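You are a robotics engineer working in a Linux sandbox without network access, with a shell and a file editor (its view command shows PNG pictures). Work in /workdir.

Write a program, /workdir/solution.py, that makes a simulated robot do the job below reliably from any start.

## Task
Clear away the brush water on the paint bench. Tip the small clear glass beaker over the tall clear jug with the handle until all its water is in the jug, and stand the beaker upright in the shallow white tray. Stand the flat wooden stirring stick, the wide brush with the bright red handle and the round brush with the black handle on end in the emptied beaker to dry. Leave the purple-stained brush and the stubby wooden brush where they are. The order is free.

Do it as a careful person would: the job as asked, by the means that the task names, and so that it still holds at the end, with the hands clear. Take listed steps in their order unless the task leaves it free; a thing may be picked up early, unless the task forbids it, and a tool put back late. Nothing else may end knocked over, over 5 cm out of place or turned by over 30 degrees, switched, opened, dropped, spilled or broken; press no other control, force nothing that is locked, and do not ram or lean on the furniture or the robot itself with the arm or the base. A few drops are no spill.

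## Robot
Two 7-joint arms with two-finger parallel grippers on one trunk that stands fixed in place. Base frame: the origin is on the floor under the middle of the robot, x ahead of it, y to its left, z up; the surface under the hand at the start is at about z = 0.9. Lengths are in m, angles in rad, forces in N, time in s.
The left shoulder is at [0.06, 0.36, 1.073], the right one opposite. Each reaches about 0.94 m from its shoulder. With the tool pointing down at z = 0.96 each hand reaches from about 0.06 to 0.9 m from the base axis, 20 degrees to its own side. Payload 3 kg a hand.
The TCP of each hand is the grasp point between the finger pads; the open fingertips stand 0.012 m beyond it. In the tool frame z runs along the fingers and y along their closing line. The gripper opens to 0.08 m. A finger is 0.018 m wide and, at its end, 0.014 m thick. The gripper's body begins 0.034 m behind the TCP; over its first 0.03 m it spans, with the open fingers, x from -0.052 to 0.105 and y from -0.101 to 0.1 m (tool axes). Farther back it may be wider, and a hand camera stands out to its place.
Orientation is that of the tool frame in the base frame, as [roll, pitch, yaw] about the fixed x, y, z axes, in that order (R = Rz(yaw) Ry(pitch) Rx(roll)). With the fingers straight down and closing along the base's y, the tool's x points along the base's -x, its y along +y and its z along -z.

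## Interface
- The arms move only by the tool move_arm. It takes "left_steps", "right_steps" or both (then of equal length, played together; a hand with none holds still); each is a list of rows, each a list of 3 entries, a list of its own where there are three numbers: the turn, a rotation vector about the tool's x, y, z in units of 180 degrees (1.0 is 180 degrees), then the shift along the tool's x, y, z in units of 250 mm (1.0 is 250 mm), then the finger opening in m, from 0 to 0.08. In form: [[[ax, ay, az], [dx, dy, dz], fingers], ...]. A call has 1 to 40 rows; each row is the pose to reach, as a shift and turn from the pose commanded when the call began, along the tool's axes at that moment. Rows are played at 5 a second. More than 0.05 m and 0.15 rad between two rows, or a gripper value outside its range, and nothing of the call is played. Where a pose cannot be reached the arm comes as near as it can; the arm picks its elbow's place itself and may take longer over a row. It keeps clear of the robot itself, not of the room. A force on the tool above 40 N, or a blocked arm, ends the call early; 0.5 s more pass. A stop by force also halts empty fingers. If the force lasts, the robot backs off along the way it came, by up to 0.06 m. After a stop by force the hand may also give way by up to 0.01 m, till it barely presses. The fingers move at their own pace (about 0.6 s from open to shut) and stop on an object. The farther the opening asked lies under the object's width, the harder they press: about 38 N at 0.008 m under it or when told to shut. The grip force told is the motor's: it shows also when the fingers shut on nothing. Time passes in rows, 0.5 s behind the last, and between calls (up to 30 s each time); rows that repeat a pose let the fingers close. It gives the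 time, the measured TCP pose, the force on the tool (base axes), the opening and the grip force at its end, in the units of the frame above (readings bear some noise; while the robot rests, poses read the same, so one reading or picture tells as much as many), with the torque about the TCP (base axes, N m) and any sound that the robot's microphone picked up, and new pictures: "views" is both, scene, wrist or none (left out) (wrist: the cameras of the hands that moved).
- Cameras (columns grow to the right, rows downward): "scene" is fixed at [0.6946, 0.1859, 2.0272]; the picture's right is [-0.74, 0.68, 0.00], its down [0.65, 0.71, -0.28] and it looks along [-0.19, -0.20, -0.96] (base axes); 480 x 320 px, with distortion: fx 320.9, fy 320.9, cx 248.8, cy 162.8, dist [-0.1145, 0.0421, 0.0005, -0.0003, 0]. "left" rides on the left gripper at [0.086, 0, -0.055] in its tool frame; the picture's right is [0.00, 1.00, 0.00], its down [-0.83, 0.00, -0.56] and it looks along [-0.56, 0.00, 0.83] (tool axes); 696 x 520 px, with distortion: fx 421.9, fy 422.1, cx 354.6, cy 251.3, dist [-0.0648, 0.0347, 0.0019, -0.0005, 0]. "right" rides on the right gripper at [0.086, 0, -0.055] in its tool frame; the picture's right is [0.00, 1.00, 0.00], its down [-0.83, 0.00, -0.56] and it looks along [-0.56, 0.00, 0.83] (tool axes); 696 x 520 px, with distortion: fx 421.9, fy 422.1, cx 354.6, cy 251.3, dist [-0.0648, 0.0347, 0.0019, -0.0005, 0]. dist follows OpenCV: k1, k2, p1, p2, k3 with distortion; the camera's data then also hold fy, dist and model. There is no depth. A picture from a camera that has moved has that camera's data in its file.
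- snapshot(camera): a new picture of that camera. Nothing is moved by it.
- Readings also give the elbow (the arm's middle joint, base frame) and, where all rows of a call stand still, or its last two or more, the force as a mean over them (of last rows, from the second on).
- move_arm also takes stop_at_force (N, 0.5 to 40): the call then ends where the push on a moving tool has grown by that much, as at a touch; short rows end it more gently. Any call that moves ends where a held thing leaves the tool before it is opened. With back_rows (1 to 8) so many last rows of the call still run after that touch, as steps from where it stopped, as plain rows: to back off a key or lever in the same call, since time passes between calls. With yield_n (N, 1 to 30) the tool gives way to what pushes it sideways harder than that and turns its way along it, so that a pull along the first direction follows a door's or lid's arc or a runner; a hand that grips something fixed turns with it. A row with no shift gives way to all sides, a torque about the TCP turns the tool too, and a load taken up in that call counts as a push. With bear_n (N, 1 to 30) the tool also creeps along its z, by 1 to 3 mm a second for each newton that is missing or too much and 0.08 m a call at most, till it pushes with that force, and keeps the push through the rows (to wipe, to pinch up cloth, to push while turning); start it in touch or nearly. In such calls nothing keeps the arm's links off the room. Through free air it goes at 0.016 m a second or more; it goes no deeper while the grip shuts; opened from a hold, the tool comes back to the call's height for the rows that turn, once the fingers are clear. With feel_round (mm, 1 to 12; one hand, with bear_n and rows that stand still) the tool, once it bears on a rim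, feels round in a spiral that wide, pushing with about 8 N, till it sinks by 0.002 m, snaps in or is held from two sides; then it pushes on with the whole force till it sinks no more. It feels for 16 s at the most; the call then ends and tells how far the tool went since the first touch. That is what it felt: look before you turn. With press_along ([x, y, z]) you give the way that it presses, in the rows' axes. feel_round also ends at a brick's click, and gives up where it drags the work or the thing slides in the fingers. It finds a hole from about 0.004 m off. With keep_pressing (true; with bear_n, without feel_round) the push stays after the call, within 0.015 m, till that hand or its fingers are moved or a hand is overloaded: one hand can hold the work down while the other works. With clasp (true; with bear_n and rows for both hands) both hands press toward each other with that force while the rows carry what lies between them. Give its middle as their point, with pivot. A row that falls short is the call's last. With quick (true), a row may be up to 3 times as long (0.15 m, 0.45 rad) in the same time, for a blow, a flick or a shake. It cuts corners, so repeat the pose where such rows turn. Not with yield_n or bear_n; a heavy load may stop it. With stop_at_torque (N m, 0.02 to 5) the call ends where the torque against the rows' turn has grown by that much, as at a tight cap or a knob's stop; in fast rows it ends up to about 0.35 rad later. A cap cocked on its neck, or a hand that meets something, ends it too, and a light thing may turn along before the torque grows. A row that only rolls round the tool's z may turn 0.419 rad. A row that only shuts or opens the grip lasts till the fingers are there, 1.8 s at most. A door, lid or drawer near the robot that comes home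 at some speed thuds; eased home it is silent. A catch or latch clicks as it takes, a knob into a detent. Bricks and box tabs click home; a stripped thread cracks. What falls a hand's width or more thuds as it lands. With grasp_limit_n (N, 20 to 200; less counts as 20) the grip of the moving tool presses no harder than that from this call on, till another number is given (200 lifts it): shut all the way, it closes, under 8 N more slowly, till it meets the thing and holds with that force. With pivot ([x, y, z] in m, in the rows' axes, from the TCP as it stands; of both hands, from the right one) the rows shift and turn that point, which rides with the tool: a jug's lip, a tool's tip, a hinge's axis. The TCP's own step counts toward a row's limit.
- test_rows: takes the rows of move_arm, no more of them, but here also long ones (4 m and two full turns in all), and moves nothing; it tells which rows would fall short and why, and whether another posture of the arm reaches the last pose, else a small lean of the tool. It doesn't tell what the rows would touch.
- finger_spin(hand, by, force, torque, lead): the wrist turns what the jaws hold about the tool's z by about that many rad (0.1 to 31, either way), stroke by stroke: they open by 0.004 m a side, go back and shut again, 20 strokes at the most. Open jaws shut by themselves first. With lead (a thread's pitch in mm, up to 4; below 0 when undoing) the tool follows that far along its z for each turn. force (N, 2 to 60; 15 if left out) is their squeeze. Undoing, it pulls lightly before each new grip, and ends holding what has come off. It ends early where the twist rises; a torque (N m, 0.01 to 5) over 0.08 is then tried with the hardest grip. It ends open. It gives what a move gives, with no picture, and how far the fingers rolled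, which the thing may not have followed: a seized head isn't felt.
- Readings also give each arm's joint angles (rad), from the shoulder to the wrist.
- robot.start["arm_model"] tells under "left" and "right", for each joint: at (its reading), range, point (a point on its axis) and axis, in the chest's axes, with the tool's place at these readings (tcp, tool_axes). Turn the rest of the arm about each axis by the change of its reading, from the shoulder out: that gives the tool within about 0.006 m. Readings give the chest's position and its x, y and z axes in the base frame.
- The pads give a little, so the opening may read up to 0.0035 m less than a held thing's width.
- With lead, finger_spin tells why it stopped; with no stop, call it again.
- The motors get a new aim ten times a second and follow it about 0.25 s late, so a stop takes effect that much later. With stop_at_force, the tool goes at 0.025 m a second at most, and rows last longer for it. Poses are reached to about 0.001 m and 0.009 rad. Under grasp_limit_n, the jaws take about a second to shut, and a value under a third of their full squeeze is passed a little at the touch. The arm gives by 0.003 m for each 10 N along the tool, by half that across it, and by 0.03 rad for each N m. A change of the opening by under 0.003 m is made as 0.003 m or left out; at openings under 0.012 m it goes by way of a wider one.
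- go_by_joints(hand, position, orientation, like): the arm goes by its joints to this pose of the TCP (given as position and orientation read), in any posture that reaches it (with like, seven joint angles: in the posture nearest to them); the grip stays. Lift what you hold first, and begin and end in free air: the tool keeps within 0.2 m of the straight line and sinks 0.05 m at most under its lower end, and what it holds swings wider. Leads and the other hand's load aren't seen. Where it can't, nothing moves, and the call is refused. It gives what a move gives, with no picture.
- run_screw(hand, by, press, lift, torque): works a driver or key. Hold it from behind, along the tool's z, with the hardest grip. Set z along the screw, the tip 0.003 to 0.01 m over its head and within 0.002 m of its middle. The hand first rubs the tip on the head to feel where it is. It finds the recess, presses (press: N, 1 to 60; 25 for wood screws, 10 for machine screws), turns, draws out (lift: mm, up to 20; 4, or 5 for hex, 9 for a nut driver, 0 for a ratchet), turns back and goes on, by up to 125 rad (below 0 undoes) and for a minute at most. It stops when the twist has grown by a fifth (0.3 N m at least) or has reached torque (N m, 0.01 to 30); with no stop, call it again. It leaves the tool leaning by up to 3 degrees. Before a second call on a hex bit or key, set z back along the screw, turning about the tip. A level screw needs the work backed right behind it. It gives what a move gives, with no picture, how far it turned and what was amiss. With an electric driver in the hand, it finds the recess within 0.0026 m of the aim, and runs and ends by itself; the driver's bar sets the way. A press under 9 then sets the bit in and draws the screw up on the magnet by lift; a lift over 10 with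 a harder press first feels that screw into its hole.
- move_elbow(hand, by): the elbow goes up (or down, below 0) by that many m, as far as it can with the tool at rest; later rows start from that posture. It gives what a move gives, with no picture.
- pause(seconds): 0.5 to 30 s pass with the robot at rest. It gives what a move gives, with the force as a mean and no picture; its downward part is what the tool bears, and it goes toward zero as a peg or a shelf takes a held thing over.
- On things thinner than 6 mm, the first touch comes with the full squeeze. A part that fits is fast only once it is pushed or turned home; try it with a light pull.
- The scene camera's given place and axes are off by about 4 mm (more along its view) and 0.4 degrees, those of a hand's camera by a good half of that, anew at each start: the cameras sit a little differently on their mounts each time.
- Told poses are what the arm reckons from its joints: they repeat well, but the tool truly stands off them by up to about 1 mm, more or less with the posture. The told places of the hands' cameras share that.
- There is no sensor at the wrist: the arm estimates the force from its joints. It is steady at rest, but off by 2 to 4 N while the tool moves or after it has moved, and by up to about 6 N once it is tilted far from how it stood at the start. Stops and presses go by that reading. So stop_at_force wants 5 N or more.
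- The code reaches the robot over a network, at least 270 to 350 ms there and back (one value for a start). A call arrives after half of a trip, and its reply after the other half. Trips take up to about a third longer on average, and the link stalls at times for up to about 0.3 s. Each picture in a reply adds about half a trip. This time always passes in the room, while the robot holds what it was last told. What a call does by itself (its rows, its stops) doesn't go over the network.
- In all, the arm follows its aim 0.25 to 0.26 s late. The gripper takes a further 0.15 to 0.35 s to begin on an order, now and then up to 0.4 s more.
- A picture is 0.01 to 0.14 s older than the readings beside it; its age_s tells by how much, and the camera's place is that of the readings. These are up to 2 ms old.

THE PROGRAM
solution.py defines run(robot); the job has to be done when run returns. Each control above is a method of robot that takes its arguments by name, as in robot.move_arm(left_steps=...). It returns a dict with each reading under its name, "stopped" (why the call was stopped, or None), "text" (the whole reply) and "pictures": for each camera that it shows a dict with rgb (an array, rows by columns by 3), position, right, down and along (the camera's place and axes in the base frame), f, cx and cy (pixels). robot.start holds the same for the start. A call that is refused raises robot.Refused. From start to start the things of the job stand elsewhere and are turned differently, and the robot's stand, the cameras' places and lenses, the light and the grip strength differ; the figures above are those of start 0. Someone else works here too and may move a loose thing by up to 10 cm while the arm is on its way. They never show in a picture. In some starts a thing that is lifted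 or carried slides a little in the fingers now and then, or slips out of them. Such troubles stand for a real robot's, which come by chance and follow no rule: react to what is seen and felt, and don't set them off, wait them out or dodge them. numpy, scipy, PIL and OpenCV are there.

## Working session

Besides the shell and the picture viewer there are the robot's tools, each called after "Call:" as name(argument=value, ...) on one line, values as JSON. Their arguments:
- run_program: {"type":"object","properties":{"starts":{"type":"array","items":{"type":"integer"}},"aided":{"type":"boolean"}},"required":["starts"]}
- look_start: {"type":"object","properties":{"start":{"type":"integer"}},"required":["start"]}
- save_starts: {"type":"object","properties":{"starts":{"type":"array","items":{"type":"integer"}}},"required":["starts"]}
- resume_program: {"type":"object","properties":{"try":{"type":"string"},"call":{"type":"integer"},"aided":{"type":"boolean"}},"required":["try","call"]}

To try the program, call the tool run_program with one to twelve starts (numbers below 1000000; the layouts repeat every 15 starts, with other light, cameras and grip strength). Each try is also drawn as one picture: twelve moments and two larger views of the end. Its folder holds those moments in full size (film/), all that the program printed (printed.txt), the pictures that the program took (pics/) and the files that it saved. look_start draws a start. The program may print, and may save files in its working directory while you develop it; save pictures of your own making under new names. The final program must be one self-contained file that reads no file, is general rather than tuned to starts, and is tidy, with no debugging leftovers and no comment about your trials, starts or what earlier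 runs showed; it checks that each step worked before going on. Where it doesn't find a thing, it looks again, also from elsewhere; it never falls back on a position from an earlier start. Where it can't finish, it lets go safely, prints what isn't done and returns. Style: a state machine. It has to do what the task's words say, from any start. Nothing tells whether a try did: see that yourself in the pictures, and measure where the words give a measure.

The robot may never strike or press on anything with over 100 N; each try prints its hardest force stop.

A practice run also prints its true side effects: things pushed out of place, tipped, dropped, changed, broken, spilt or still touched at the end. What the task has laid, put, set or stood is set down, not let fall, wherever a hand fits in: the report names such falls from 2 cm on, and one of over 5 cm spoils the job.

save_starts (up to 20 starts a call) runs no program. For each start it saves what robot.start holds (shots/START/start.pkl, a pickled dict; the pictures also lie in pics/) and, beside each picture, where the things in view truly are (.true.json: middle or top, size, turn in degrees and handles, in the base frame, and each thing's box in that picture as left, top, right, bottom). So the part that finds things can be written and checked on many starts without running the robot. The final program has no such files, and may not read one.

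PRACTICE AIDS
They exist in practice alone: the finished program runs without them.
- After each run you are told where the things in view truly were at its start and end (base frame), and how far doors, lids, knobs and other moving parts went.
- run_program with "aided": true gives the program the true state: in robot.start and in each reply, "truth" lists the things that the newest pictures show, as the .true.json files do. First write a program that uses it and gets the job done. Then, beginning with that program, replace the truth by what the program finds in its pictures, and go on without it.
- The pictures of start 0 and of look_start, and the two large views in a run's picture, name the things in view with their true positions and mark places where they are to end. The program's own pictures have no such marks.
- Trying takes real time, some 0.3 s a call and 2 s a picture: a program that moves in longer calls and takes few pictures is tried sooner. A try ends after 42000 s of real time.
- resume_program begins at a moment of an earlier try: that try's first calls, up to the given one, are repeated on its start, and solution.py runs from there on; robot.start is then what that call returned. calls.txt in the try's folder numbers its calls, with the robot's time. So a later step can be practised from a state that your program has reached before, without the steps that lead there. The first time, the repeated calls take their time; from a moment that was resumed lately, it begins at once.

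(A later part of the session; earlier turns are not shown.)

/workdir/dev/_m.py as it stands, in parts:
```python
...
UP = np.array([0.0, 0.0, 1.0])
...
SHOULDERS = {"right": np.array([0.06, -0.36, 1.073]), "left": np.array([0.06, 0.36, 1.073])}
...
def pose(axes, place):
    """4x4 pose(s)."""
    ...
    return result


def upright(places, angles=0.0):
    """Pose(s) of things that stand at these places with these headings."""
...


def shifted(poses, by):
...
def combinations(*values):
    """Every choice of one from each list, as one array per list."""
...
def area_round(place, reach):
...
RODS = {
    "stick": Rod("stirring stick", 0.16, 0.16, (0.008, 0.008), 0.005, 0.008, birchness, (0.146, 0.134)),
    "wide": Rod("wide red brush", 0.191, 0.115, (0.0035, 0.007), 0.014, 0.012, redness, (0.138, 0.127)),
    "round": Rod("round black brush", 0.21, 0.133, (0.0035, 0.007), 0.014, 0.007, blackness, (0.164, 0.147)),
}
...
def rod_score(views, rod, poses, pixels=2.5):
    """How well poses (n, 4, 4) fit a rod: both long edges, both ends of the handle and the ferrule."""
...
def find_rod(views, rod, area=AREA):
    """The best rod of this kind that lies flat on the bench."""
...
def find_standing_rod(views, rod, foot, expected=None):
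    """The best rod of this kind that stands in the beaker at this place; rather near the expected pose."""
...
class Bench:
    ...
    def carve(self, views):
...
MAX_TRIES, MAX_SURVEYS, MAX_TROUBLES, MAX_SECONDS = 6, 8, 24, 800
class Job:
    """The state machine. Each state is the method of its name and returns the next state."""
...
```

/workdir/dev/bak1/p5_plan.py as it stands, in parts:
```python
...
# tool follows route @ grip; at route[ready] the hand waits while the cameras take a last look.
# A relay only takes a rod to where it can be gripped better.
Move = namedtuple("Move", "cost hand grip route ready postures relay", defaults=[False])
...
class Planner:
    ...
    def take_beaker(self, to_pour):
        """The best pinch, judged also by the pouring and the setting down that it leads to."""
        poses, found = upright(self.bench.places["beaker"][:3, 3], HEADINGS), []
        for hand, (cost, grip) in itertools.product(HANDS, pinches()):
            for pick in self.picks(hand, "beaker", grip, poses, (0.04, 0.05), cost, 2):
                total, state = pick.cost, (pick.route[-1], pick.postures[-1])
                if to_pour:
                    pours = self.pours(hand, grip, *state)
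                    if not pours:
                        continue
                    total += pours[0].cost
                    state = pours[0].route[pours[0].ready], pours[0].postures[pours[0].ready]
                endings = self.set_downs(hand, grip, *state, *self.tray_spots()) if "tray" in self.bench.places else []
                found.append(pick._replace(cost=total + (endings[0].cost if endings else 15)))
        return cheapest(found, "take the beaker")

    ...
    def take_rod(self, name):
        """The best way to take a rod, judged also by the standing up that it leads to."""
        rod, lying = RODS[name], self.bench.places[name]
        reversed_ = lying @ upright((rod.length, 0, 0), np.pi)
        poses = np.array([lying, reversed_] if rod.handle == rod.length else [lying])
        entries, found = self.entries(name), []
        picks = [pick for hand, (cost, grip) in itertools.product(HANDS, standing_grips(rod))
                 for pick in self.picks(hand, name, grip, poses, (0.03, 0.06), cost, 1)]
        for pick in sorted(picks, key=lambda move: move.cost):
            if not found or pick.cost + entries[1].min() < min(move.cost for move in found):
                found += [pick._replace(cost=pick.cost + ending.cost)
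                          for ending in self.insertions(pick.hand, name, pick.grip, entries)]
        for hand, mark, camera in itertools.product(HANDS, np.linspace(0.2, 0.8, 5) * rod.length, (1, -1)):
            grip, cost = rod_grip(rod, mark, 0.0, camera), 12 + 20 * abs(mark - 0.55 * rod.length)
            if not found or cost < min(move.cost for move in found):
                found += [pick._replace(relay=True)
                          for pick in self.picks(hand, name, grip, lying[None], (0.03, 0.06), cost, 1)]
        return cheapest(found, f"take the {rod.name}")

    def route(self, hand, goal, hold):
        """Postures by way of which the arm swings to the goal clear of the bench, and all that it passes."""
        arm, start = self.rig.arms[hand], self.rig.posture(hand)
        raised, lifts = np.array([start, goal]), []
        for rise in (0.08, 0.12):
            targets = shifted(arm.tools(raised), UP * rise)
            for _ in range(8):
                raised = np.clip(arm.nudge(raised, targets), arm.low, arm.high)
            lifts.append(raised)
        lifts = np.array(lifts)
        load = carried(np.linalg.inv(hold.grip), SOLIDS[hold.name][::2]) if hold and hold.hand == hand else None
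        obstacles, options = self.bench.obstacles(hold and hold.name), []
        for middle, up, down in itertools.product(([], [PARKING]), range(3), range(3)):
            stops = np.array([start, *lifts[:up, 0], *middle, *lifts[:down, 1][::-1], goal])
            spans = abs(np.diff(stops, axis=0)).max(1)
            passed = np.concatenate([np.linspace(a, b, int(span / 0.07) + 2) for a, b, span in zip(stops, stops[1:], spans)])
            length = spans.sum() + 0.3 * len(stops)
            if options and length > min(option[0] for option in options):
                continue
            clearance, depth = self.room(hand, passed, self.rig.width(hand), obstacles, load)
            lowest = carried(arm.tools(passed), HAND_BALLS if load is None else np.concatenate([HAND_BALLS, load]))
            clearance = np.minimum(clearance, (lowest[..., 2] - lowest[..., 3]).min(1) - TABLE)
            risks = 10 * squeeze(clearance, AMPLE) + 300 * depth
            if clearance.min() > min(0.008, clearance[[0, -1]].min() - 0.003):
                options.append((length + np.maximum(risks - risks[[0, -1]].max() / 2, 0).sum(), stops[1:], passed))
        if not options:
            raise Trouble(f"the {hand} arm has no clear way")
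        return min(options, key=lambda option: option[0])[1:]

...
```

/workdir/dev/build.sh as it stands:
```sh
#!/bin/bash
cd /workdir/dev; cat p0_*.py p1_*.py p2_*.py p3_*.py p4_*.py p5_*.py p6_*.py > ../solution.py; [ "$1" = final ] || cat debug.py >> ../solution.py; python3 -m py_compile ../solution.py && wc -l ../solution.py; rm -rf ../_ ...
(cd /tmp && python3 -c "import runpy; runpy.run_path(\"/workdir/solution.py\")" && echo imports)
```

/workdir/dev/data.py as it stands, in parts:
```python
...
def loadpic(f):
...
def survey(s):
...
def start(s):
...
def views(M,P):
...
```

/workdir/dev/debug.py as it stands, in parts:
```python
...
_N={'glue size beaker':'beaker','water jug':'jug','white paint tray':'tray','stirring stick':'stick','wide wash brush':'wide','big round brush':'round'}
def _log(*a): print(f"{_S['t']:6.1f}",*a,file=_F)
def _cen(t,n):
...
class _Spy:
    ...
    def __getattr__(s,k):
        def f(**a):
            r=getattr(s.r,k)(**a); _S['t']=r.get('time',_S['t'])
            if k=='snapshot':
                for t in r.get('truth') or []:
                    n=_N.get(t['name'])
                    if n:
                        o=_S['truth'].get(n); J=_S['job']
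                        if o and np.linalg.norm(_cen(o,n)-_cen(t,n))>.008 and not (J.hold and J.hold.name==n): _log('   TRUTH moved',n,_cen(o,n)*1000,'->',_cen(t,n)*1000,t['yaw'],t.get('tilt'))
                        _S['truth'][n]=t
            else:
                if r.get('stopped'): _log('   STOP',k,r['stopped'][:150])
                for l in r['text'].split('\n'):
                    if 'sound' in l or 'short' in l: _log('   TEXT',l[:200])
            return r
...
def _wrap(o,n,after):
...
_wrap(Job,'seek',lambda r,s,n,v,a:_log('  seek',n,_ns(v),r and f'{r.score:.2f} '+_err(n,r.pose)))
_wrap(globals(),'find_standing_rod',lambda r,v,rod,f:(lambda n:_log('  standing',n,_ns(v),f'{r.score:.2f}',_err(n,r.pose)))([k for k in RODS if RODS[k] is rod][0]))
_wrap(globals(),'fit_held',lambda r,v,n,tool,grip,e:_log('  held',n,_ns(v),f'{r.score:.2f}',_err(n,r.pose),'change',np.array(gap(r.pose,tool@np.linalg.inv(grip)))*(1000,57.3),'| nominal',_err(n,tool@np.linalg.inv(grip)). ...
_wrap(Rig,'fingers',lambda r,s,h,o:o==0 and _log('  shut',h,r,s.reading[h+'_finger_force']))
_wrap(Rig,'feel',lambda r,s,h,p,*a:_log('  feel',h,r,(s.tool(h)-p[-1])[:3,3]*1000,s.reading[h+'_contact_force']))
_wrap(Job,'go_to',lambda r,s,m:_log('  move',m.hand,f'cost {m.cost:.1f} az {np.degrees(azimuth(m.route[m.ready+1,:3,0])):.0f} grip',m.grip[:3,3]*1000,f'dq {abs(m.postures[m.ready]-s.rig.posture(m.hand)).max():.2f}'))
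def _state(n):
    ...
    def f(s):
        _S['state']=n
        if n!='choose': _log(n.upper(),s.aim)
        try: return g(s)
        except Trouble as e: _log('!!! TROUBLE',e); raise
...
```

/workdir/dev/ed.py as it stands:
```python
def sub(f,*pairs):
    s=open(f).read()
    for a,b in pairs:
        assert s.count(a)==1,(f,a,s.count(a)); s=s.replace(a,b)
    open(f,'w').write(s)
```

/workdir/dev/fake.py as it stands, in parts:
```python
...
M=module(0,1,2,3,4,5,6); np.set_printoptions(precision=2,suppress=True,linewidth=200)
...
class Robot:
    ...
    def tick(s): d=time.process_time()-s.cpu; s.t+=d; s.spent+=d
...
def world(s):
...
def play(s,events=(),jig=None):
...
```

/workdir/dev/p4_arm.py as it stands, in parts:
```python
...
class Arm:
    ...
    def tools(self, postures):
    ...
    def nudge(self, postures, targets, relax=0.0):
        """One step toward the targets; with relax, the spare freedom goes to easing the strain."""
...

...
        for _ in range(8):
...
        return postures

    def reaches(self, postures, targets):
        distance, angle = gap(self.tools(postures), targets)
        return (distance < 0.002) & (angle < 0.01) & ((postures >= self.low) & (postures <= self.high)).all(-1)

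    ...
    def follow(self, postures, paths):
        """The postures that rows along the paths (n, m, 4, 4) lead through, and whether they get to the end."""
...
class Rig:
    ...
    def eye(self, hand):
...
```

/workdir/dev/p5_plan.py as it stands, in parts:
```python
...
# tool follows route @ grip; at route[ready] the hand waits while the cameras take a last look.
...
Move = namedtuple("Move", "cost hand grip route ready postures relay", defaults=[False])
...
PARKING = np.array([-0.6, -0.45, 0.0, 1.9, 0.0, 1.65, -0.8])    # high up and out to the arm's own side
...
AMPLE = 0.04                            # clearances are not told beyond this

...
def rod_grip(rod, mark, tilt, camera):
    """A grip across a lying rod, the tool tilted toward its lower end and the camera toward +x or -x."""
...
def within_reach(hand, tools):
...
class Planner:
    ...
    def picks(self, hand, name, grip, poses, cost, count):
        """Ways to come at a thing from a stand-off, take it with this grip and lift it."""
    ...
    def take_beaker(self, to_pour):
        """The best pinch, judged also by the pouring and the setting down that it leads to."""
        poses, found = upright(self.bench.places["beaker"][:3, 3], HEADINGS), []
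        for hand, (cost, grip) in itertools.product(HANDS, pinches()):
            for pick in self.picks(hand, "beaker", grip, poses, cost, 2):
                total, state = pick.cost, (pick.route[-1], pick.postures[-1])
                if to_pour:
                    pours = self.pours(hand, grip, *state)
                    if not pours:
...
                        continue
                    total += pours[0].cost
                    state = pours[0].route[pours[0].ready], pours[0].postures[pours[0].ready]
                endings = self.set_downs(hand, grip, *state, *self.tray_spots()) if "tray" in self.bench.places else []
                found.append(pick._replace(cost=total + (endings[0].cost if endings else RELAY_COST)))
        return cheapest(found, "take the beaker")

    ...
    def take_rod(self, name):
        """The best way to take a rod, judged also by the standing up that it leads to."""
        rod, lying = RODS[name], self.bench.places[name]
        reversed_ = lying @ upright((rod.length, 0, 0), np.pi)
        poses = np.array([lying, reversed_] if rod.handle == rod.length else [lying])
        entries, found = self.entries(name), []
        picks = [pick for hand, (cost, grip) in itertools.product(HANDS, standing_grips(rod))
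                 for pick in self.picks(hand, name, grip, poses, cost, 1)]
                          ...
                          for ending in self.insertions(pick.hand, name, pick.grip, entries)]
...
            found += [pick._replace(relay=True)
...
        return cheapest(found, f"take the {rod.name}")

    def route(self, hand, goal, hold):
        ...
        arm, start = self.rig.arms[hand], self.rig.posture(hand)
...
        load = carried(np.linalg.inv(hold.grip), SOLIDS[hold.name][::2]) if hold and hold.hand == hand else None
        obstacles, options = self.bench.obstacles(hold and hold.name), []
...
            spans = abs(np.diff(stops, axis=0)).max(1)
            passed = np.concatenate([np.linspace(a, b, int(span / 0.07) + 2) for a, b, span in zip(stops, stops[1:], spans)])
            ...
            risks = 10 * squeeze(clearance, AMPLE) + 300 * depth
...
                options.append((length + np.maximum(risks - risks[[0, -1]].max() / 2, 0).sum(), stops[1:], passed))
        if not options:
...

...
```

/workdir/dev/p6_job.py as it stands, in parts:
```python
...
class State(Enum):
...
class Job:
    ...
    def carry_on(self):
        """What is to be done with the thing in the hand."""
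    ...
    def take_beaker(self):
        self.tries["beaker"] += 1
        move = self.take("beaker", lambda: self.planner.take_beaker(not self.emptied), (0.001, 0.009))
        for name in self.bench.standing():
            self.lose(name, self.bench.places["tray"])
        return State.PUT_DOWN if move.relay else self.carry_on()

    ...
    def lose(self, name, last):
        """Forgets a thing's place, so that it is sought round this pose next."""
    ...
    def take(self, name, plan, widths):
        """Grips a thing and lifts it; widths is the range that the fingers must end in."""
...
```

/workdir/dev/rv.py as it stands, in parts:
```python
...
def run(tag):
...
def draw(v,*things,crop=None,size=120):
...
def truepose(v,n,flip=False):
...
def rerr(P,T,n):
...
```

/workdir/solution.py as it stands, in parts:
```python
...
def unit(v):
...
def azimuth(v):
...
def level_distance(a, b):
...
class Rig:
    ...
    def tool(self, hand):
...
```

View /workdir/work/a.png

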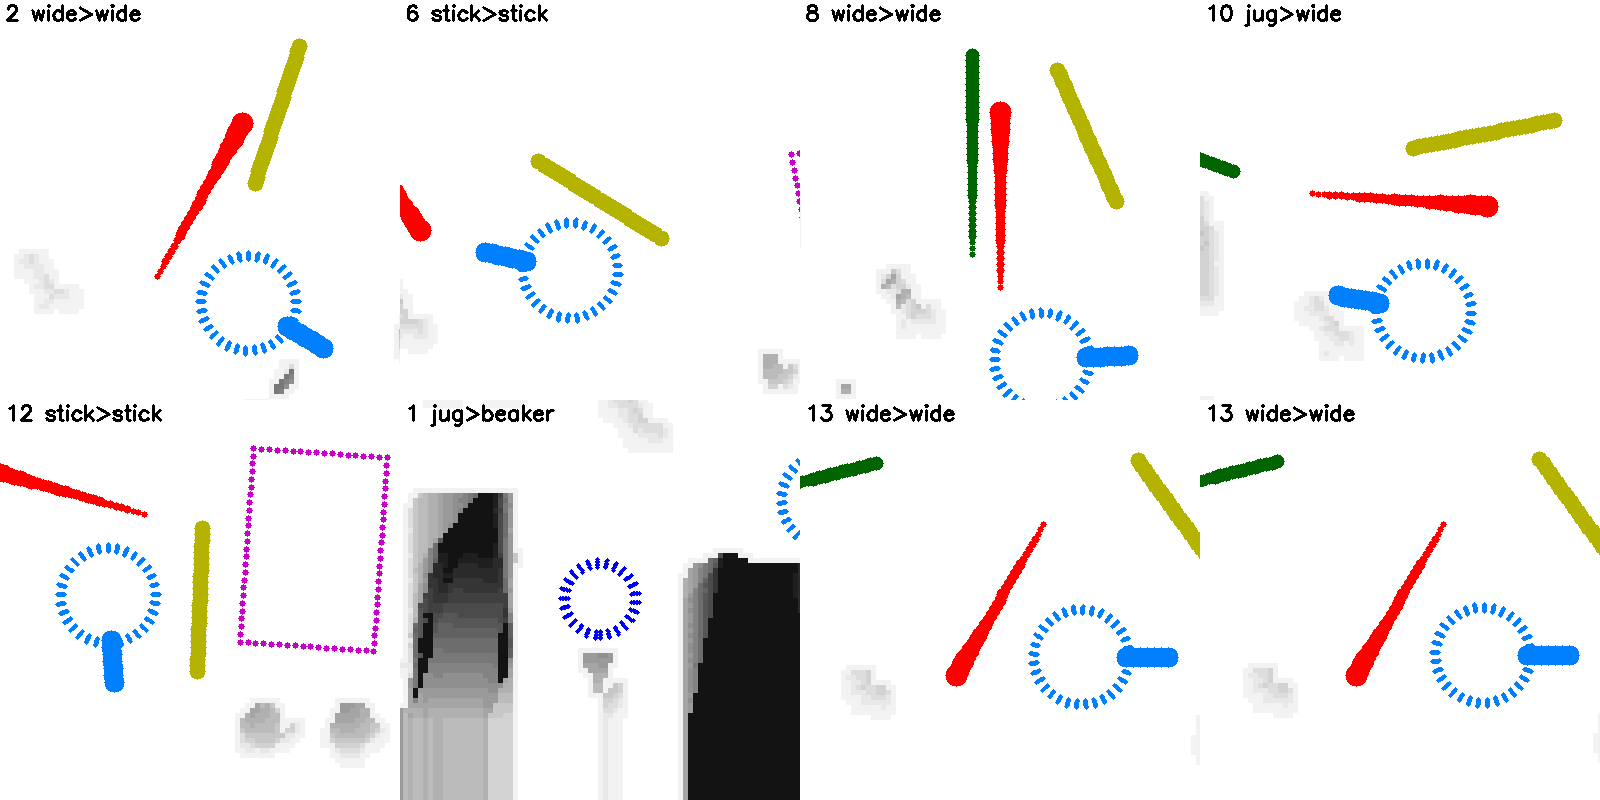

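```bash
cd /workdir/dev; python3 - <<'EOF'
from ed import sub
sub('p5_plan.py',
('''        for hand, mark, camera in itertools.product(HANDS, np.linspace(0.2, 0.8, 5) * rod.length, (1, -1)):
            grip, cost = rod_grip(rod, mark, 0.0, camera), 12 + 20 * abs(mark - 0.55 * rod.length)
            if not found or cost < min(move.cost for move in found):
                found += [pick._replace(relay=True)
                          for pick in self.picks(hand, name, grip, lying[None], cost, 1)]
''','''        if not found or min(move.cost for move in found) > RELAY_COST:
            marks, tilts, cameras = combinations(np.linspace(0.012, rod.grips[0], 7), (0, -0.6, 0.6, -0.95, 0.95), (1, -1))
            grips = np.array([rod_grip(rod, *style) for style in zip(marks, tilts, cameras)])
            costs = RELAY_COST + 20 * abs(marks - 0.55 * rod.length) + 2 * abs(tilts)
            found += [pick._replace(relay=True)
                      for hand in HANDS for pick in self.picks(hand, name, grips, lying + 0 * grips, costs, 1)]
'''),
('''                    if not pours:
                        continue
''','''                    if not pours:
                        found.append(pick._replace(cost=total + 3 * RELAY_COST, relay=True))
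                        continue
'''),
('(endings[0].cost if endings else 15)','(endings[0].cost if endings else RELAY_COST)'),
('# A relay only takes a rod to where it can be gripped better.','# A relay only takes the thing to where it can be gripped better.'),
('''AMPLE = 0.04 ''','''RELAY_COST = 12
AMPLE = 0.04 '''),
('''        raised, lifts = np.array([start, goal]), []
        for rise in (0.08, 0.12):
            targets = shifted(arm.tools(raised), UP * rise)
            for _ in range(8):
                raised = np.clip(arm.nudge(raised, targets), arm.low, arm.high)
            lifts.append(raised)
        lifts = np.array(lifts)
''','''        ends = np.array([start, goal])
        raised, backed = arm.moved(ends, 0.08 * UP), arm.moved(ends, -0.08 * arm.tools(ends)[:, :3, 2])
        exits = [np.zeros((0, 2, 7)), raised[None], np.array([raised, arm.moved(raised, 0.12 * UP)]),
                 np.array([backed, arm.moved(backed, 0.12 * UP)])]
'''),
('''        for middle, up, down in itertools.product(([], [PARKING]), range(3), range(3)):
            stops = np.array([start, *lifts[:up, 0], *middle, *lifts[:down, 1][::-1], goal])
''','''        for middle, up, down in itertools.product(([], [PARKING]), exits, exits):
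            stops = np.array([start, *up[:, 0], *middle, *down[::-1, 1], goal])
'''),
('''            if clearance.min() > min(0.008, clearance[[0, -1]].min() - 0.003):
''','''            if clearance.min() > min(0.008, clearance[[0, -1]].min() - 0.006):
'''))
sub('p4_arm.py',
('''    def reaches(self, postures, targets):''','''    def moved(self, postures, by):
        """Postures with the tool shifted so, as far as the joints allow."""
        targets = shifted(self.tools(postures), by)
        for _ in range(8):
            postures = np.clip(self.nudge(postures, targets), self.low, self.high)
        return postures

    def reaches(self, postures, targets):'''))
sub('p6_job.py',
('''        self.take("beaker", lambda''','''        move = self.take("beaker", lambda'''),
('''            self.lose(name, self.bench.places["tray"])
        return self.carry_on()''','''            self.lose(name, self.bench.places["tray"])
        return State.PUT_DOWN if move.relay else self.carry_on()'''))
EOF
cat > t17.py <<'EOF'
from fake import *
F=pickle.load(open('fails.pkl','rb')); k=int(sys.argv[1])
for s,n,a,P in F[k::2]: play(s,(),lambda W:W.__setitem__(n,P))
if k: play(11,[('move','jug',.12,(-.05,.08))])
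else: play(11,[('slip','round',.05),('slip','round',.15)])
EOF
export OMP_NUM_THREADS=1; timeout 550 python3 t17.py 0 > /tmp/f1.txt 2>&1 & (sleep 3; timeout 550 python3 t17.py 1 > /tmp/f2.txt 2>&1); wait; cat /tmp/f1.txt /tmp/f2.txt | cut -c1-700
```

```text
2 () SURVEY take_b:r7.0 pour:r2.9 v place_:r2.6 v stick:l1.3 stand_:l0.7 v v = wide:r2.5 stand_:r2.0 v v = round:l3.4 stand_:l2.7 v v = <The job is done.> || robot 299 cpu 17 {'take_beaker': 2, 'viewpoints': 4, 'take_rod': 8, 'stand_rod': 1} {'arms': 55}
8 () SURVEY take_b:r4.6 pour:r2.7 v place_:r0.7 v stick:l0.9 stand_:l0.6 v v = <TAKE_ROD: there is no clear way to take the wide red brush> <TAKE_ROD: there is no clear way to take the wide red brush> <TAKE_ROD: there is no clear way to take the wide red brush> <TAKE_ROD: there is no clear way to take the round black brush> <TAKE_ROD: there is no clear way to take the round black brush> <TAKE_ROD: there is no clear way to take the round black brush> <TAKE_ROD: there is no clear way to take the wide red brush> <TAKE_ROD: there is no clear way to take the wide red brush> <TAKE_ROD: there is no clear way to take the wide red brush> <TAKE_ROD: there is no clear way to take the round black brush>
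12 () SURVEY take_b:l4.4 pour:l1.5 v place_:l1.2 v <TAKE_ROD: there is no clear way to take the stirring stick> <TAKE_ROD: there is no clear way to take the stirring stick> <TAKE_ROD: there is no clear way to take the stirring stick> wide:l1.6 stand_:l1.2 v v = round:l2.6 stand_:l1.1 v v = <TAKE_ROD: there is no clear way to take the stirring stick> <TAKE_ROD: there is no clear way to take the stirring stick> <TAKE_ROD: there is no clear way to take the stirring stick> <Not done: the stirring stick is not seen to stand in the beaker> || robot 237 cpu 18 {'take_beaker': 4, 'viewpoints': 3, 'take_rod': 4, 'stand_rod': 1} {'arms': 46, 't green tube': 17}
13 () SURVEY take_b:r4.8 pour:r2.8 v place_:r0.9 v stick:l1.4 stand_:l0.8 v v = wide:r15.3 RELAY put_do:r1.3 wide:r7.3 stand_:r2.0 v v = round:r2.2 stand_:r1.8 = v = <The job is done.> || robot 324 cpu 17 {'route': 1, 'take_beaker': 4, 'viewpoints': 4, 'take_rod': 5, 'stand_rod': 1} {'arms': 47}
11 [('slip', 'round', 0.05), ('slip', 'round', 0.15)] SURVEY take_b:r3.9 pour:r1.0 v place_:r0.9 v stick:l1.3 stand_:l0.7 v v = wide:r2.7 stand_:r2.0 v v = round:r1.8 <TAKE_ROD: the right hand did not get there: the held thing left the tool> SEARCH round:r2.0 stand_:r1.7 <STAND_ROD: the right hand did not get there: the held thing left the tool> SEARCH <TAKE_ROD: there is no clear way to take the round black brush> <TAKE_ROD: there is no clear way to take the round black brush> <TAKE_ROD: there is no clear way to take the round black brush> <TAKE_ROD: there is no clear way to take the round black brush> <Not done: the round black brush is not seen to stand in the beaker> || robot 309 cpu 16 
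6 () SURVEY take_b:r4.5 pour:r1.1 v place_:r1.4 v stick:l18.5 RELAY put_do:l2.0 stick:r5.9 stand_:r0.8 v v = wide:r12.4 RELAY put_do:r2.1 wide:r2.0 stand_:r1.2 = v = round:r4.3 stand_:r3.1 v v = <The job is done.> || robot 314 cpu 13 {'route': 1, 'take_beaker': 2, 'viewpoints': 4, 'take_rod': 4, 'stand_rod': 1} {'tained brush': 11, 'arms': 32, 'llow wax tin': 0}
10 () SURVEY take_b:r6.2 pour:r2.1 v place_:r1.6 v stick:l1.2 stand_:l0.7 v v = wide:r16.4 RELAY put_do:r0.7 wide:r4.3 stand_:r1.8 v v = round:r1.9 stand_:r1.7 = v = <The job is done.> || robot 317 cpu 13 {'take_beaker': 1, 'viewpoints': 4, 'take_rod': 4, 'stand_rod': 1} {'ent red tube': 18, 't green tube': 0, 'arms': 40}
1 () SURVEY take_b:r37.6 RELAY put_do:r0.9 take_b:r37.1 RELAY put_do:r0.5 take_b:r37.0 RELAY put_do:r0.5 take_b:r37.0 RELAY put_do:r0.5 take_b:r37.0 RELAY put_do:r0.5 take_b:r37.0 RELAY put_do:r0.5 <Not done: the beaker is not emptied; the beaker does not stand in the tray; the stirring stick is not seen to stand in the beaker; the wide red brush is not seen to stand in the beaker; the round black brush is not seen to stand in the beaker> || robot 205 cpu 6 {'take_beaker': 3, 'put_down': 1} {'wringer': 20, 'arms': 57}
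13 () SURVEY take_b:r4.8 pour:r2.8 v place_:r0.9 v stick:l1.4 stand_:l0.8 v v = wide:r15.6 RELAY put_do:r1.3 wide:r7.3 stand_:r2.0 v v = round:r2.2 stand_:r1.8 = v = <The job is done.> || robot 324 cpu 17 {'route': 1, 'take_beaker': 4, 'viewpoints': 4, 'take_rod': 5, 'stand_rod': 1} {'arms': 47}
11 [('move', 'jug', 0.12, (-0.05, 0.08))] SURVEY take_b:r3.9 pour:r1.0 v pour:r1.6 v place_:r1.5 v stick:l1.2 stand_:l0.7 v v = wide:r2.7 stand_:r2.0 v v = round:r1.8 stand_:r1.7 = v = <The job is done.> || robot 289 cpu 15 {'take_beaker': 2, 'viewpoints': 4, 'take_rod': 6, 'stand_rod': 1} {'arms': 29}
```

```bash
cd /workdir/dev; cat > t18.py <<'EOF'
from fake import *
s,n,a,P=[f for f in pickle.load(open('fails.pkl','rb')) if f[2]=='beaker'][0]
W,V=world(s); print(W['jug'][:3,3],P[:3,3]); R=Robot(pickle.load(open(f'/workdir/shots/{s}/start.pkl','rb')),W,[]); J=M.Job(R); J.bench.places.update(W); J.bench.carve(V); J.bench.places['jug']=P
J.bench.places['beaker']=M.upright((.62,-.3,.9))
pl=J.planner; mv=pl.moves
def moves(hand,grips,routes,costs,ready,without,count=1,start=None,load=None):
    r=mv(hand,grips,routes,costs,ready,without,count,start,load)
    if start is not None and routes.shape[1]>20:
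        paths=routes@grips; ok=M.within_reach(hand,paths); t=np.flatnonzero(ok.all(1)&(costs<np.inf))
        f=J.rig.arms[hand].follow(start,paths[t])[1].sum() if len(t) else 0
        wr=np.linalg.norm(paths[...,:3,3]-.207*paths[...,:3,2]-M.SHOULDERS[hand],axis=-1)
        print(hand,'reach',len(t),'followed',f,len(r),'best wrist',wr.max(1).min().round(3),wr[wr.max(1).argmin()][[0,6,11,12,16,22]])
    return r
pl.moves=moves; print(pl.take_beaker(True).cost)
EOF
python3 t18.py
```

```text
[ 0.75 -0.07  0.9 ] [ 0.82 -0.08  0.9 ]
right reach 2 followed 0 0 best wrist 0.799 [0.55 0.62 0.75 0.79 0.79 0.8 ]
right reach 2 followed 0 0 best wrist 0.799 [0.58 0.62 0.75 0.79 0.79 0.8 ]
right reach 0 followed 0 0 best wrist 0.812 [0.56 0.61 0.75 0.78 0.79 0.81]
right reach 0 followed 0 0 best wrist 0.812 [0.58 0.62 0.75 0.78 0.79 0.81]
right reach 1 followed 0 0 best wrist 0.804 [0.59 0.68 0.75 0.79 0.79 0.8 ]
right reach 2 followed 0 0 best wrist 0.804 [0.56 0.67 0.75 0.79 0.79 0.8 ]
right reach 0 followed 0 0 best wrist 0.817 [0.63 0.59 0.75 0.78 0.79 0.82]
right reach 0 followed 0 0 best wrist 0.817 [0.65 0.6  0.75 0.78 0.79 0.82]
left reach 0 followed 0 0 best wrist 0.866 [0.78 0.73 0.77 0.87 0.85 0.84]
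left reach 0 followed 0 0 best wrist 0.866 [0.78 0.72 0.77 0.87 0.85 0.84]
left reach 0 followed 0 0 best wrist 0.866 [0.78 0.71 0.77 0.87 0.85 0.84]
left reach 0 followed 0 0 best wrist 0.866 [0.78 0.72 0.77 0.87 0.85 0.84]
left reach 0 followed 0 0 best wrist 0.871 [0.77 0.69 0.78 0.87 0.86 0.85]
left reach 0 followed 0 0 best wrist 0.871 [0.76 0.69 0.78 0.87 0.86 0.85]
left reach 0 followed 0 0 best wrist 0.871 [0.75 0.7  0.78 0.87 0.86 0.85]
left reach 0 followed 0 0 best wrist 0.871 [0.75 0.71 0.78 0.87 0.86 0.85]
37.22682523794629
```

```bash
cd /workdir/dev; python3 - <<'EOF'
from ed import sub
sub('debug.py',
('''def _log(*a): print(f"{_S['t']:6.1f}",*a,file=_F)''','''_T0=_tm.time(); MAX_SECONDS=450
def _log(*a): print(f"{_S['t']:6.1f} {(_tm.time()-_T0)/60:4.0f}m",*a,file=_F)'''),
("lambda r,v,rod,f:(lambda n","lambda r,v,rod,*a:(lambda n"),
("_log('  feel',h,r,(s.tool(h)","_log('  feel',h,(s.tool(h)"),
("_log('   STOP',k,r['stopped'][:150])","_log('   STOP',k,r['stopped'][:110],[(h,r[h+'_gripper_width'],r[h+'_position']) for h in HANDS if h+'_steps' in a or a.get('hand')==h])"),
("        _S['state']=n\n","        global MAX_SECONDS\n        _S['state']=n\n        if _tm.time()-_T0>3.3*3600: MAX_SECONDS=0\n"),
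("_wrap(Job,'go_to'","_wrap(Job,'watch',lambda r,s,h,t,*a:(lambda e:_log('  watch',h,f'bearing {np.degrees(azimuth(e)):.0f} rise {np.degrees(np.arcsin(unit(e)[2])):.0f} dist {np.linalg.norm(e):.2f}'))(s.rig.eye(h)-t.mean(0)))\n_wrap(Job,'go_to'"),
)
EOF
./build.sh; cat > smoke.py <<'EOF'
import fake,runpy,os,sys,glob,pickle,numpy as np
from data import *
M=fake.M; W,V=fake.world(0); P0,_=survey(15)
fs=[f for f in sorted(glob.glob('/workdir/runs/010_start0/pics/*.png')) if 'scene' not in f]; n=len(pickle.load(open('/workdir/runs/010_start0/views.pkl','rb'))); fs=fs[-n:]
ST=[[loadpic(f) for f in fs[a:a+10]] for a in (0,16,35)]
class R(fake.Robot):
    def rd(s,stop=None):
        o=super().rd(stop); o['text']=''
        for h in M.HANDS: o[h+'_finger_force']=0; o[h+'_contact_force']=0
        return o
    def snapshot(s,camera):
        s.tick(); S=P0 if M.level_distance(s.W['beaker'][:3,3],s.W['tray'][:3,3])>.06 else ST[min(2,sum(s.W[k][2,0]>.6 and s.W[k][2,3]<.92 for k in M.RODS))]
        C=s.A[camera].tools(s.q[camera])@M.EYE; hit=lambda p,d:np.array(p)+np.array(d)*(.95-p[2])/min(d[2],-.3)
        c=min(S,key=lambda c:np.linalg.norm(hit(c['position'],c['along'])-hit(C[:3,3],C[:3,2])))
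        o=s.rd(); o['pictures']={camera:c}; return o
os.chdir('/tmp'); G=runpy.run_path('/workdir/solution.py'); G['run'](R(pickle.load(open('/workdir/shots/0/start.pkl','rb')),W,[]))
EOF
time python3 smoke.py; cut -c1-170 /tmp/log.txt
```

```text
1870 ../solution.py
imports
TAKE_ROD: there is no clear way to take the round black brush
TAKE_ROD: there is no clear way to take the round black brush
TAKE_ROD: there is no clear way to take the round black brush
TAKE_ROD: there is no clear way to take the round black brush
TAKE_ROD: there is no clear way to take the round black brush
Not done: the round black brush is not seen to stand in the beaker
   0.0    0m SURVEY None
  30.7    0m   seek jug [0, 1, 2] 0.52 at 0.742,-0.111,0.970
  30.7    0m   seek tray [0, 1, 2] 1.36 at 0.569,0.253,0.904
  30.7    0m   seek beaker [0, 1, 2] 0.87 at 0.706,-0.272,0.945 tilt 0
  30.7    0m   seek stick [0, 1, 2] 0.66 at 0.564,-0.005,0.902 az 139 rise 0
  30.7    0m   seek wide [0, 1, 2] 0.80 at 0.581,-0.118,0.907 az 166 rise 0
  30.7    0m   seek round [0, 1, 2] 0.89 at 0.509,-0.332,0.907 az 78 rise 0
  30.7    0m TAKE_BEAKER beaker
  43.3    0m   move right cost 4.7 az 15 grip [  2.  -37.1  73.8] dq 0.00
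  44.1    0m   refit beaker [10] 0.89 at 0.705,-0.272,0.945 tilt 0
  46.9    0m   refit beaker [11] 0.89 at 0.705,-0.272,0.945 tilt 0
  49.8    0m   feel right [0. 0. 0.] 0
  51.4    0m   shut right 0.0048 0
  53.7    0m POUR beaker
  60.1    0m   move right cost 2.6 az -60 grip [  2.  -37.1  73.8] dq 0.01
  66.7    0m   watch left bearing 80 rise 32 dist 0.40
  68.4    0m   held beaker [12, 13] 0.26 at 0.713,-0.067,1.139 tilt 2 change [36.5  1.7] | nominal at 0.716,-0.065,1.103 tilt 0
  68.4    0m   refit jug [12, 13] 0.69 at 0.742,-0.112,0.970
  73.1    0m   refit jug [14, 15] 0.67 at 0.742,-0.113,0.970
  88.0    0m   held beaker [16, 17] 0.04 at 0.711,-0.054,1.128 tilt 114 change [31.4  2. ] | nominal at 0.724,-0.081,1.122 tilt 116
  88.0    0m   refit jug [16, 17] 0.67 at 0.741,-0.110,0.970
  95.8    0m PLACE_BEAKER beaker
 105.7    0m   move right cost 0.8 az -15 grip [  2.  -37.1  73.8] dq 0.00
 108.9    0m   watch left bearing 80 rise 46 dist 0.40
 110.6    0m   held beaker [18, 19] 0.39 at 0.571,0.256,0.955 tilt 5 change [38.9  5.2] | nominal at 0.569,0.253,0.994 tilt 0
 110.6    0m   refit tray [18, 19] 1.40 at 0.565,0.252,0.904
 117.2    0m   move right cost 0.5 az -15 grip [ -6.  -40.4 112.4] dq 0.00
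 117.2    0m   watch left bearing 79 rise 46 dist 0.40
 118.9    0m   held beaker [20, 21] 0.40 at 0.562,0.254,0.978 tilt 6 change [17.7  5.7] | nominal at 0.565,0.251,0.994 tilt 0
 118.9    0m   refit tray [20, 21] 1.41 at 0.565,0.252,0.904
 124.4    0m   feel right [0. 0. 0.] 0
 130.2    0m   refit beaker [22, 23] 0.76 at 0.570,0.255,0.949 tilt 0
 130.2    0m TAKE_ROD stick
 145.0    0m   move left cost 1.0 az 139 grip [146.    0.   10.5] dq 0.00
 145.8    0m   refit stick [24] 0.90 at 0.560,-0.004,0.902 az 139 rise 0
 148.8    0m   refit stick [25] 0.90 at 0.560,-0.003,0.902 az 139 rise 0
 151.3    0m   feel left [-0.  0.  0.] 0
 152.9    0m   shut left 0.0148 0
 155.2    0m STAND_ROD stick
 160.8    0m   move left cost 0.6 az 60 grip [146.    0.   10.5] dq 0.00
 166.1    0m   watch right bearing -60 rise 32 dist 0.40
 167.8    0m   held stick [26, 27] 0.18 at 0.604,0.314,1.090 az 60 rise 63 change [2.4 0.6] | nominal at 0.604,0.314,1.088 az 60 rise 64
 167.8    0m   refit beaker [26, 27] 0.72 at 0.570,0.256,0.949 tilt 0
 175.0    0m    STOP move_arm force [('left', 0.0148, array([0.6, 0.3, 1. ]))]
 175.0    0m   feel left [0.4 0.8 9.8] 0
 179.5    0m INSPECT stick
 185.3    0m   watch left bearing -160 rise 46 dist 0.30
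 185.3    0m   watch right bearing -58 rise 32 dist 0.40
 187.0    0m   refit beaker [28, 29] 0.86 at 0.570,0.256,0.949 tilt 0
 187.0    0m   standing stick [28, 29] 0.78 at 0.577,0.274,0.975 az 68 rise 55
 187.0    0m   refit tray [28, 29] 1.34 at 0.567,0.253,0.904
 187.0    0m TAKE_ROD wide
 192.7    0m   move right cost 2.5 az 166 grip [139.7   0.    8.7] dq 0.00
 193.5    0m   refit wide [30] 0.91 at 0.578,-0.119,0.907 az 167 rise 0
 196.5    0m   refit wide [31] 0.92 at 0.580,-0.119,0.907 az 166 rise 0
 199.0    0m   feel right [ 0. -0.  0.] 0
 200.6    0m   shut right 0.0184 0
 203.1    0m STAND_ROD wide
 216.7    0m   move right cost 1.9 az 45 grip [139.7   0.    8.7] dq 0.01
 220.1    0m   watch left bearing 140 rise 32 dist 0.30
 221.9    0m   held wide [32, 33] 0.21 at 0.628,0.297,1.130 az -71 rise 84 change [53.9 17.2] | nominal at 0.616,0.278,1.109 az 45 rise 76
 221.9    0m   refit beaker [32, 33] 0.71 at 0.570,0.257,0.949 tilt 0
 228.8    0m    STOP move_arm force [('right', 0.0184, array([0.6, 0.3, 1. ]))]
 228.8    0m   feel right [0.  0.  6.4] 0
 233.3    0m INSPECT wide
 236.4    0m   watch right bearing -120 rise 46 dist 0.30
 236.4    0m   watch left bearing 138 rise 33 dist 0.29
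 238.1    0m   refit beaker [34, 35] 0.71 at 0.564,0.256,0.949 tilt 0
 238.1    0m   standing stick [34, 35] 0.78 at 0.544,0.271,0.984 az -163 rise 69
 238.1    0m   standing wide [34, 35] 0.91 at 0.572,0.275,0.997 az 62 rise 66
 238.1    0m   refit tray [34, 35] 1.18 at 0.566,0.252,0.904
 238.1    0m TAKE_ROD round
 243.2    0m   move right cost 2.5 az 78 grip [165.7   0.    8.7] dq 0.00
 244.0    0m   refit round [36] 0.90 at 0.505,-0.334,0.907 az 76 rise 0
 247.0    0m   refit round [37] 0.90 at 0.505,-0.334,0.907 az 76 rise 0
 249.5    0m   feel right [ 0. -0.  0.] 0
 251.1    0m   shut right 0.013 0
 253.6    0m STAND_ROD round
 261.0    0m   move right cost 2.4 az 60 grip [165.7   0.    8.7] dq 0.00
 261.0    0m   watch left bearing 139 rise 33 dist 0.29
 262.8    0m   held round [38, 39] 0.08 at 0.602,0.300,1.147 az 28 rise 81 change [41.3  8. ] | nominal at 0.599,0.283,1.118 az 60 rise 76
 262.8    0m   refit beaker [38, 39] 0.71 at 0.564,0.256,0.949 tilt 0
 269.9    0m    STOP move_arm force [('right', 0.013, array([0.6, 0.3, 1.1]))]
 269.9    0m   feel right [0.  0.  4.8] 0
 274.4    0m INSPECT round
 277.7    0m   watch right bearing -120 rise 46 dist 0.30
 277.7    0m   watch left bearing 137 rise 33 dist 0.29
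 279.5    0m   refit beaker [40, 41] 0.71 at 0.564,0.256,0.949 tilt 0
 279.5    0m   standing stick [40, 41] 0.78 at 0.544,0.271,0.985 az -162 rise 69
 279.5    0m   standing wide [40, 41] 0.91 at 0.572,0.274,0.997 az 62 rise 66
 279.5    0m   standing round [40, 41] 0.23 at 0.581,0.283,1.000 az 58 rise 60
 279.5    0m   refit tray [40, 41] 1.18 at 0.566,0.252,0.904
 279.5    0m INSPECT round
 279.5    0m   watch right bearing -120 rise 46 dist 0.30
 279.5    0m   watch left bearing 137 rise 33 dist 0.29
 282.0    0m   refit beaker [42, 43] 0.71 at 0.564,0.256,0.949 tilt 0
 282.0    0m   standing round [42, 43] 0.23 at 0.581,0.283,1.000 az 58 rise 60
 282.0    0m   refit tray [42, 43] 1.18 at 0.566,0.252,0.904
 282.0    0m INSPECT round
 282.0    0m   watch right bearing -120 rise 46 dist 0.30
 282.0    0m   watch left bearing 137 rise 33 dist 0.29
 284.0    0m   refit beaker [44, 45] 0.71 at 0.564,0.256,0.949 tilt 0
 284.0    0m   standing round [44, 45] 0.23 at 0.581,0.283,1.000 az 58 rise 60
 284.0    0m   refit tray [44, 45] 1.18 at 0.566,0.252,0.904
 284.0    0m SEARCH round
 297.2    0m   seek round [46, 47, 48] 0.60 at 0.857,0.239,0.907 az -90 rise 0
 297.2    0m   standing round [46, 47, 48] 0.16 at 0.579,0.281,0.997 az 61 rise 55
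 297.2    0m TAKE_ROD round
 297.2    0m !!! TROUBLE there is no clear way to take the round black brush
 297.2    0m RECOVER round
 297.2    0m TAKE_ROD round
 297.2    0m !!! TROUBLE there is no clear way to take the round black brush
 297.2    0m RECOVER round
 297.2    0m TAKE_ROD round
 297.2    0m !!! TROUBLE there is no clear way to take the round black brush
 297.2    0m RECOVER round
 297.2    0m TAKE_ROD round
 297.2    0m !!! TROUBLE there is no clear way to take the round black brush
 297.2    0m RECOVER round
 297.2    0m TAKE_ROD round
 297.2    0m !!! TROUBLE there is no clear way to take the round black brush
 297.2    0m RECOVER round
 297.2    0m FINISH None
 302.0    0m END ['the round black brush is not seen to stand in the beaker'] real 26s
real	0m28.249s
user	0m27.444s
sys	0m1.086s
```

```bash
cd /workdir/dev; cat > t19.py <<'EOF'
from rv import *
V=run('010'); out=[]
B=truepose(V[44],'beaker')[:3,3]
for i in (35,36,41,42,43):
    E=truepose(V[25],'stick'); f=M.find_standing_rod([V[i]],M.RODS['stick'],B,E); T=truepose(V[44],'stick')
    print(i,f.score,rerr(f.pose,T,'stick'),M.rod_score([V[i]],M.RODS['stick'],T[None]),rerr(E,T,'stick'))
    out.append(cv2.resize(draw(V[i],('stick',f.pose),('stick',T),crop=B+[0,0,.08],size=110),(600,448)))
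vs=[V[i] for i in (35,36,41,42,43)]
f=M.find_rod(vs,M.RODS['round'],M.area_round(B,.3)); print(f.score,f.pose[:3,3])
out.append(cv2.resize(draw(V[36],('round',f.pose),crop=f.pose[:3,3]+f.pose[:3,0]*.1,size=180),(600,448)))
cv2.imwrite('/workdir/work/a.png',np.vstack([np.hstack(out[:3]),np.hstack(out[3:])]))
EOF
python3 t19.py; cat t4.py
```

```text
35 0.8698889414469401 [3 3 4] [0.387] [14  9 12]
36 0.6517447233200073 [20 29 38] [0.155] [14  9 12]
41 0.4032744963963826 [ 8 15 26] [0.25] [14  9 12]
42 0.20609076817830405 [13  6 10] [0.058] [14  9 12]
43 0.7785939375559489 [36 47 90] [0.187] [14  9 12]
0.3536026818411691 [0.821 0.276 0.907]
from data import *; import time,sys
M=module(0,1,2); np.set_printoptions(precision=1,suppress=True,linewidth=200)
for s in (range(15,30) if sys.argv[1]=='s' else range(15)):
    P,T=(survey if sys.argv[1]=='s' else start)(s); t0=time.time(); V=views(M,P); o=f'{s} '
    j=M.find_vessel(V,M.JUG); b=M.find_vessel(V,M.BEAKER,not_near=j.pose[:3,3]); t1=time.time()
    for n,f in(('jug',j),('beaker',b)): o+=f'{n[0]} {(f.pose[:2,3]-T[n])*1000} {f.score:.2f} '
    o+=f'h {np.degrees(M.wrap(M.jug_handle(V,j.pose[:3,3])-T["handle"])):.0f} '
    f=M.find_tray(V); o+=f't {(f.pose[:2,3]-T["tray"][0])*1000} {np.degrees(M.wrap(2*(M.azimuth(f.pose[:3,0])-T["tray"][1]))/2):.0f} {f.score:.2f} '; t2=time.time()
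    for k,r in M.RODS.items():
        f=M.find_rod(V,r); c=M.apply(f.pose,np.array([[r.length/2,0,0]]))[0]; u=M.heading(T[k][1])[:2]; e=c[:2]-T[k][0]; da=M.azimuth(f.pose[:3,0])-T[k][1]
        o+=f'{k[0]} {np.array([e@u,e[1]*u[0]-e[0]*u[1]])*1000} {np.degrees(M.wrap(2*da)/2 if k=="stick" else M.wrap(da)):.0f} {f.score:.2f} '
    print(o,f'{t1-t0:.0f} {t2-t1:.0f} {time.time()-t2:.0f}',flush=True)
```

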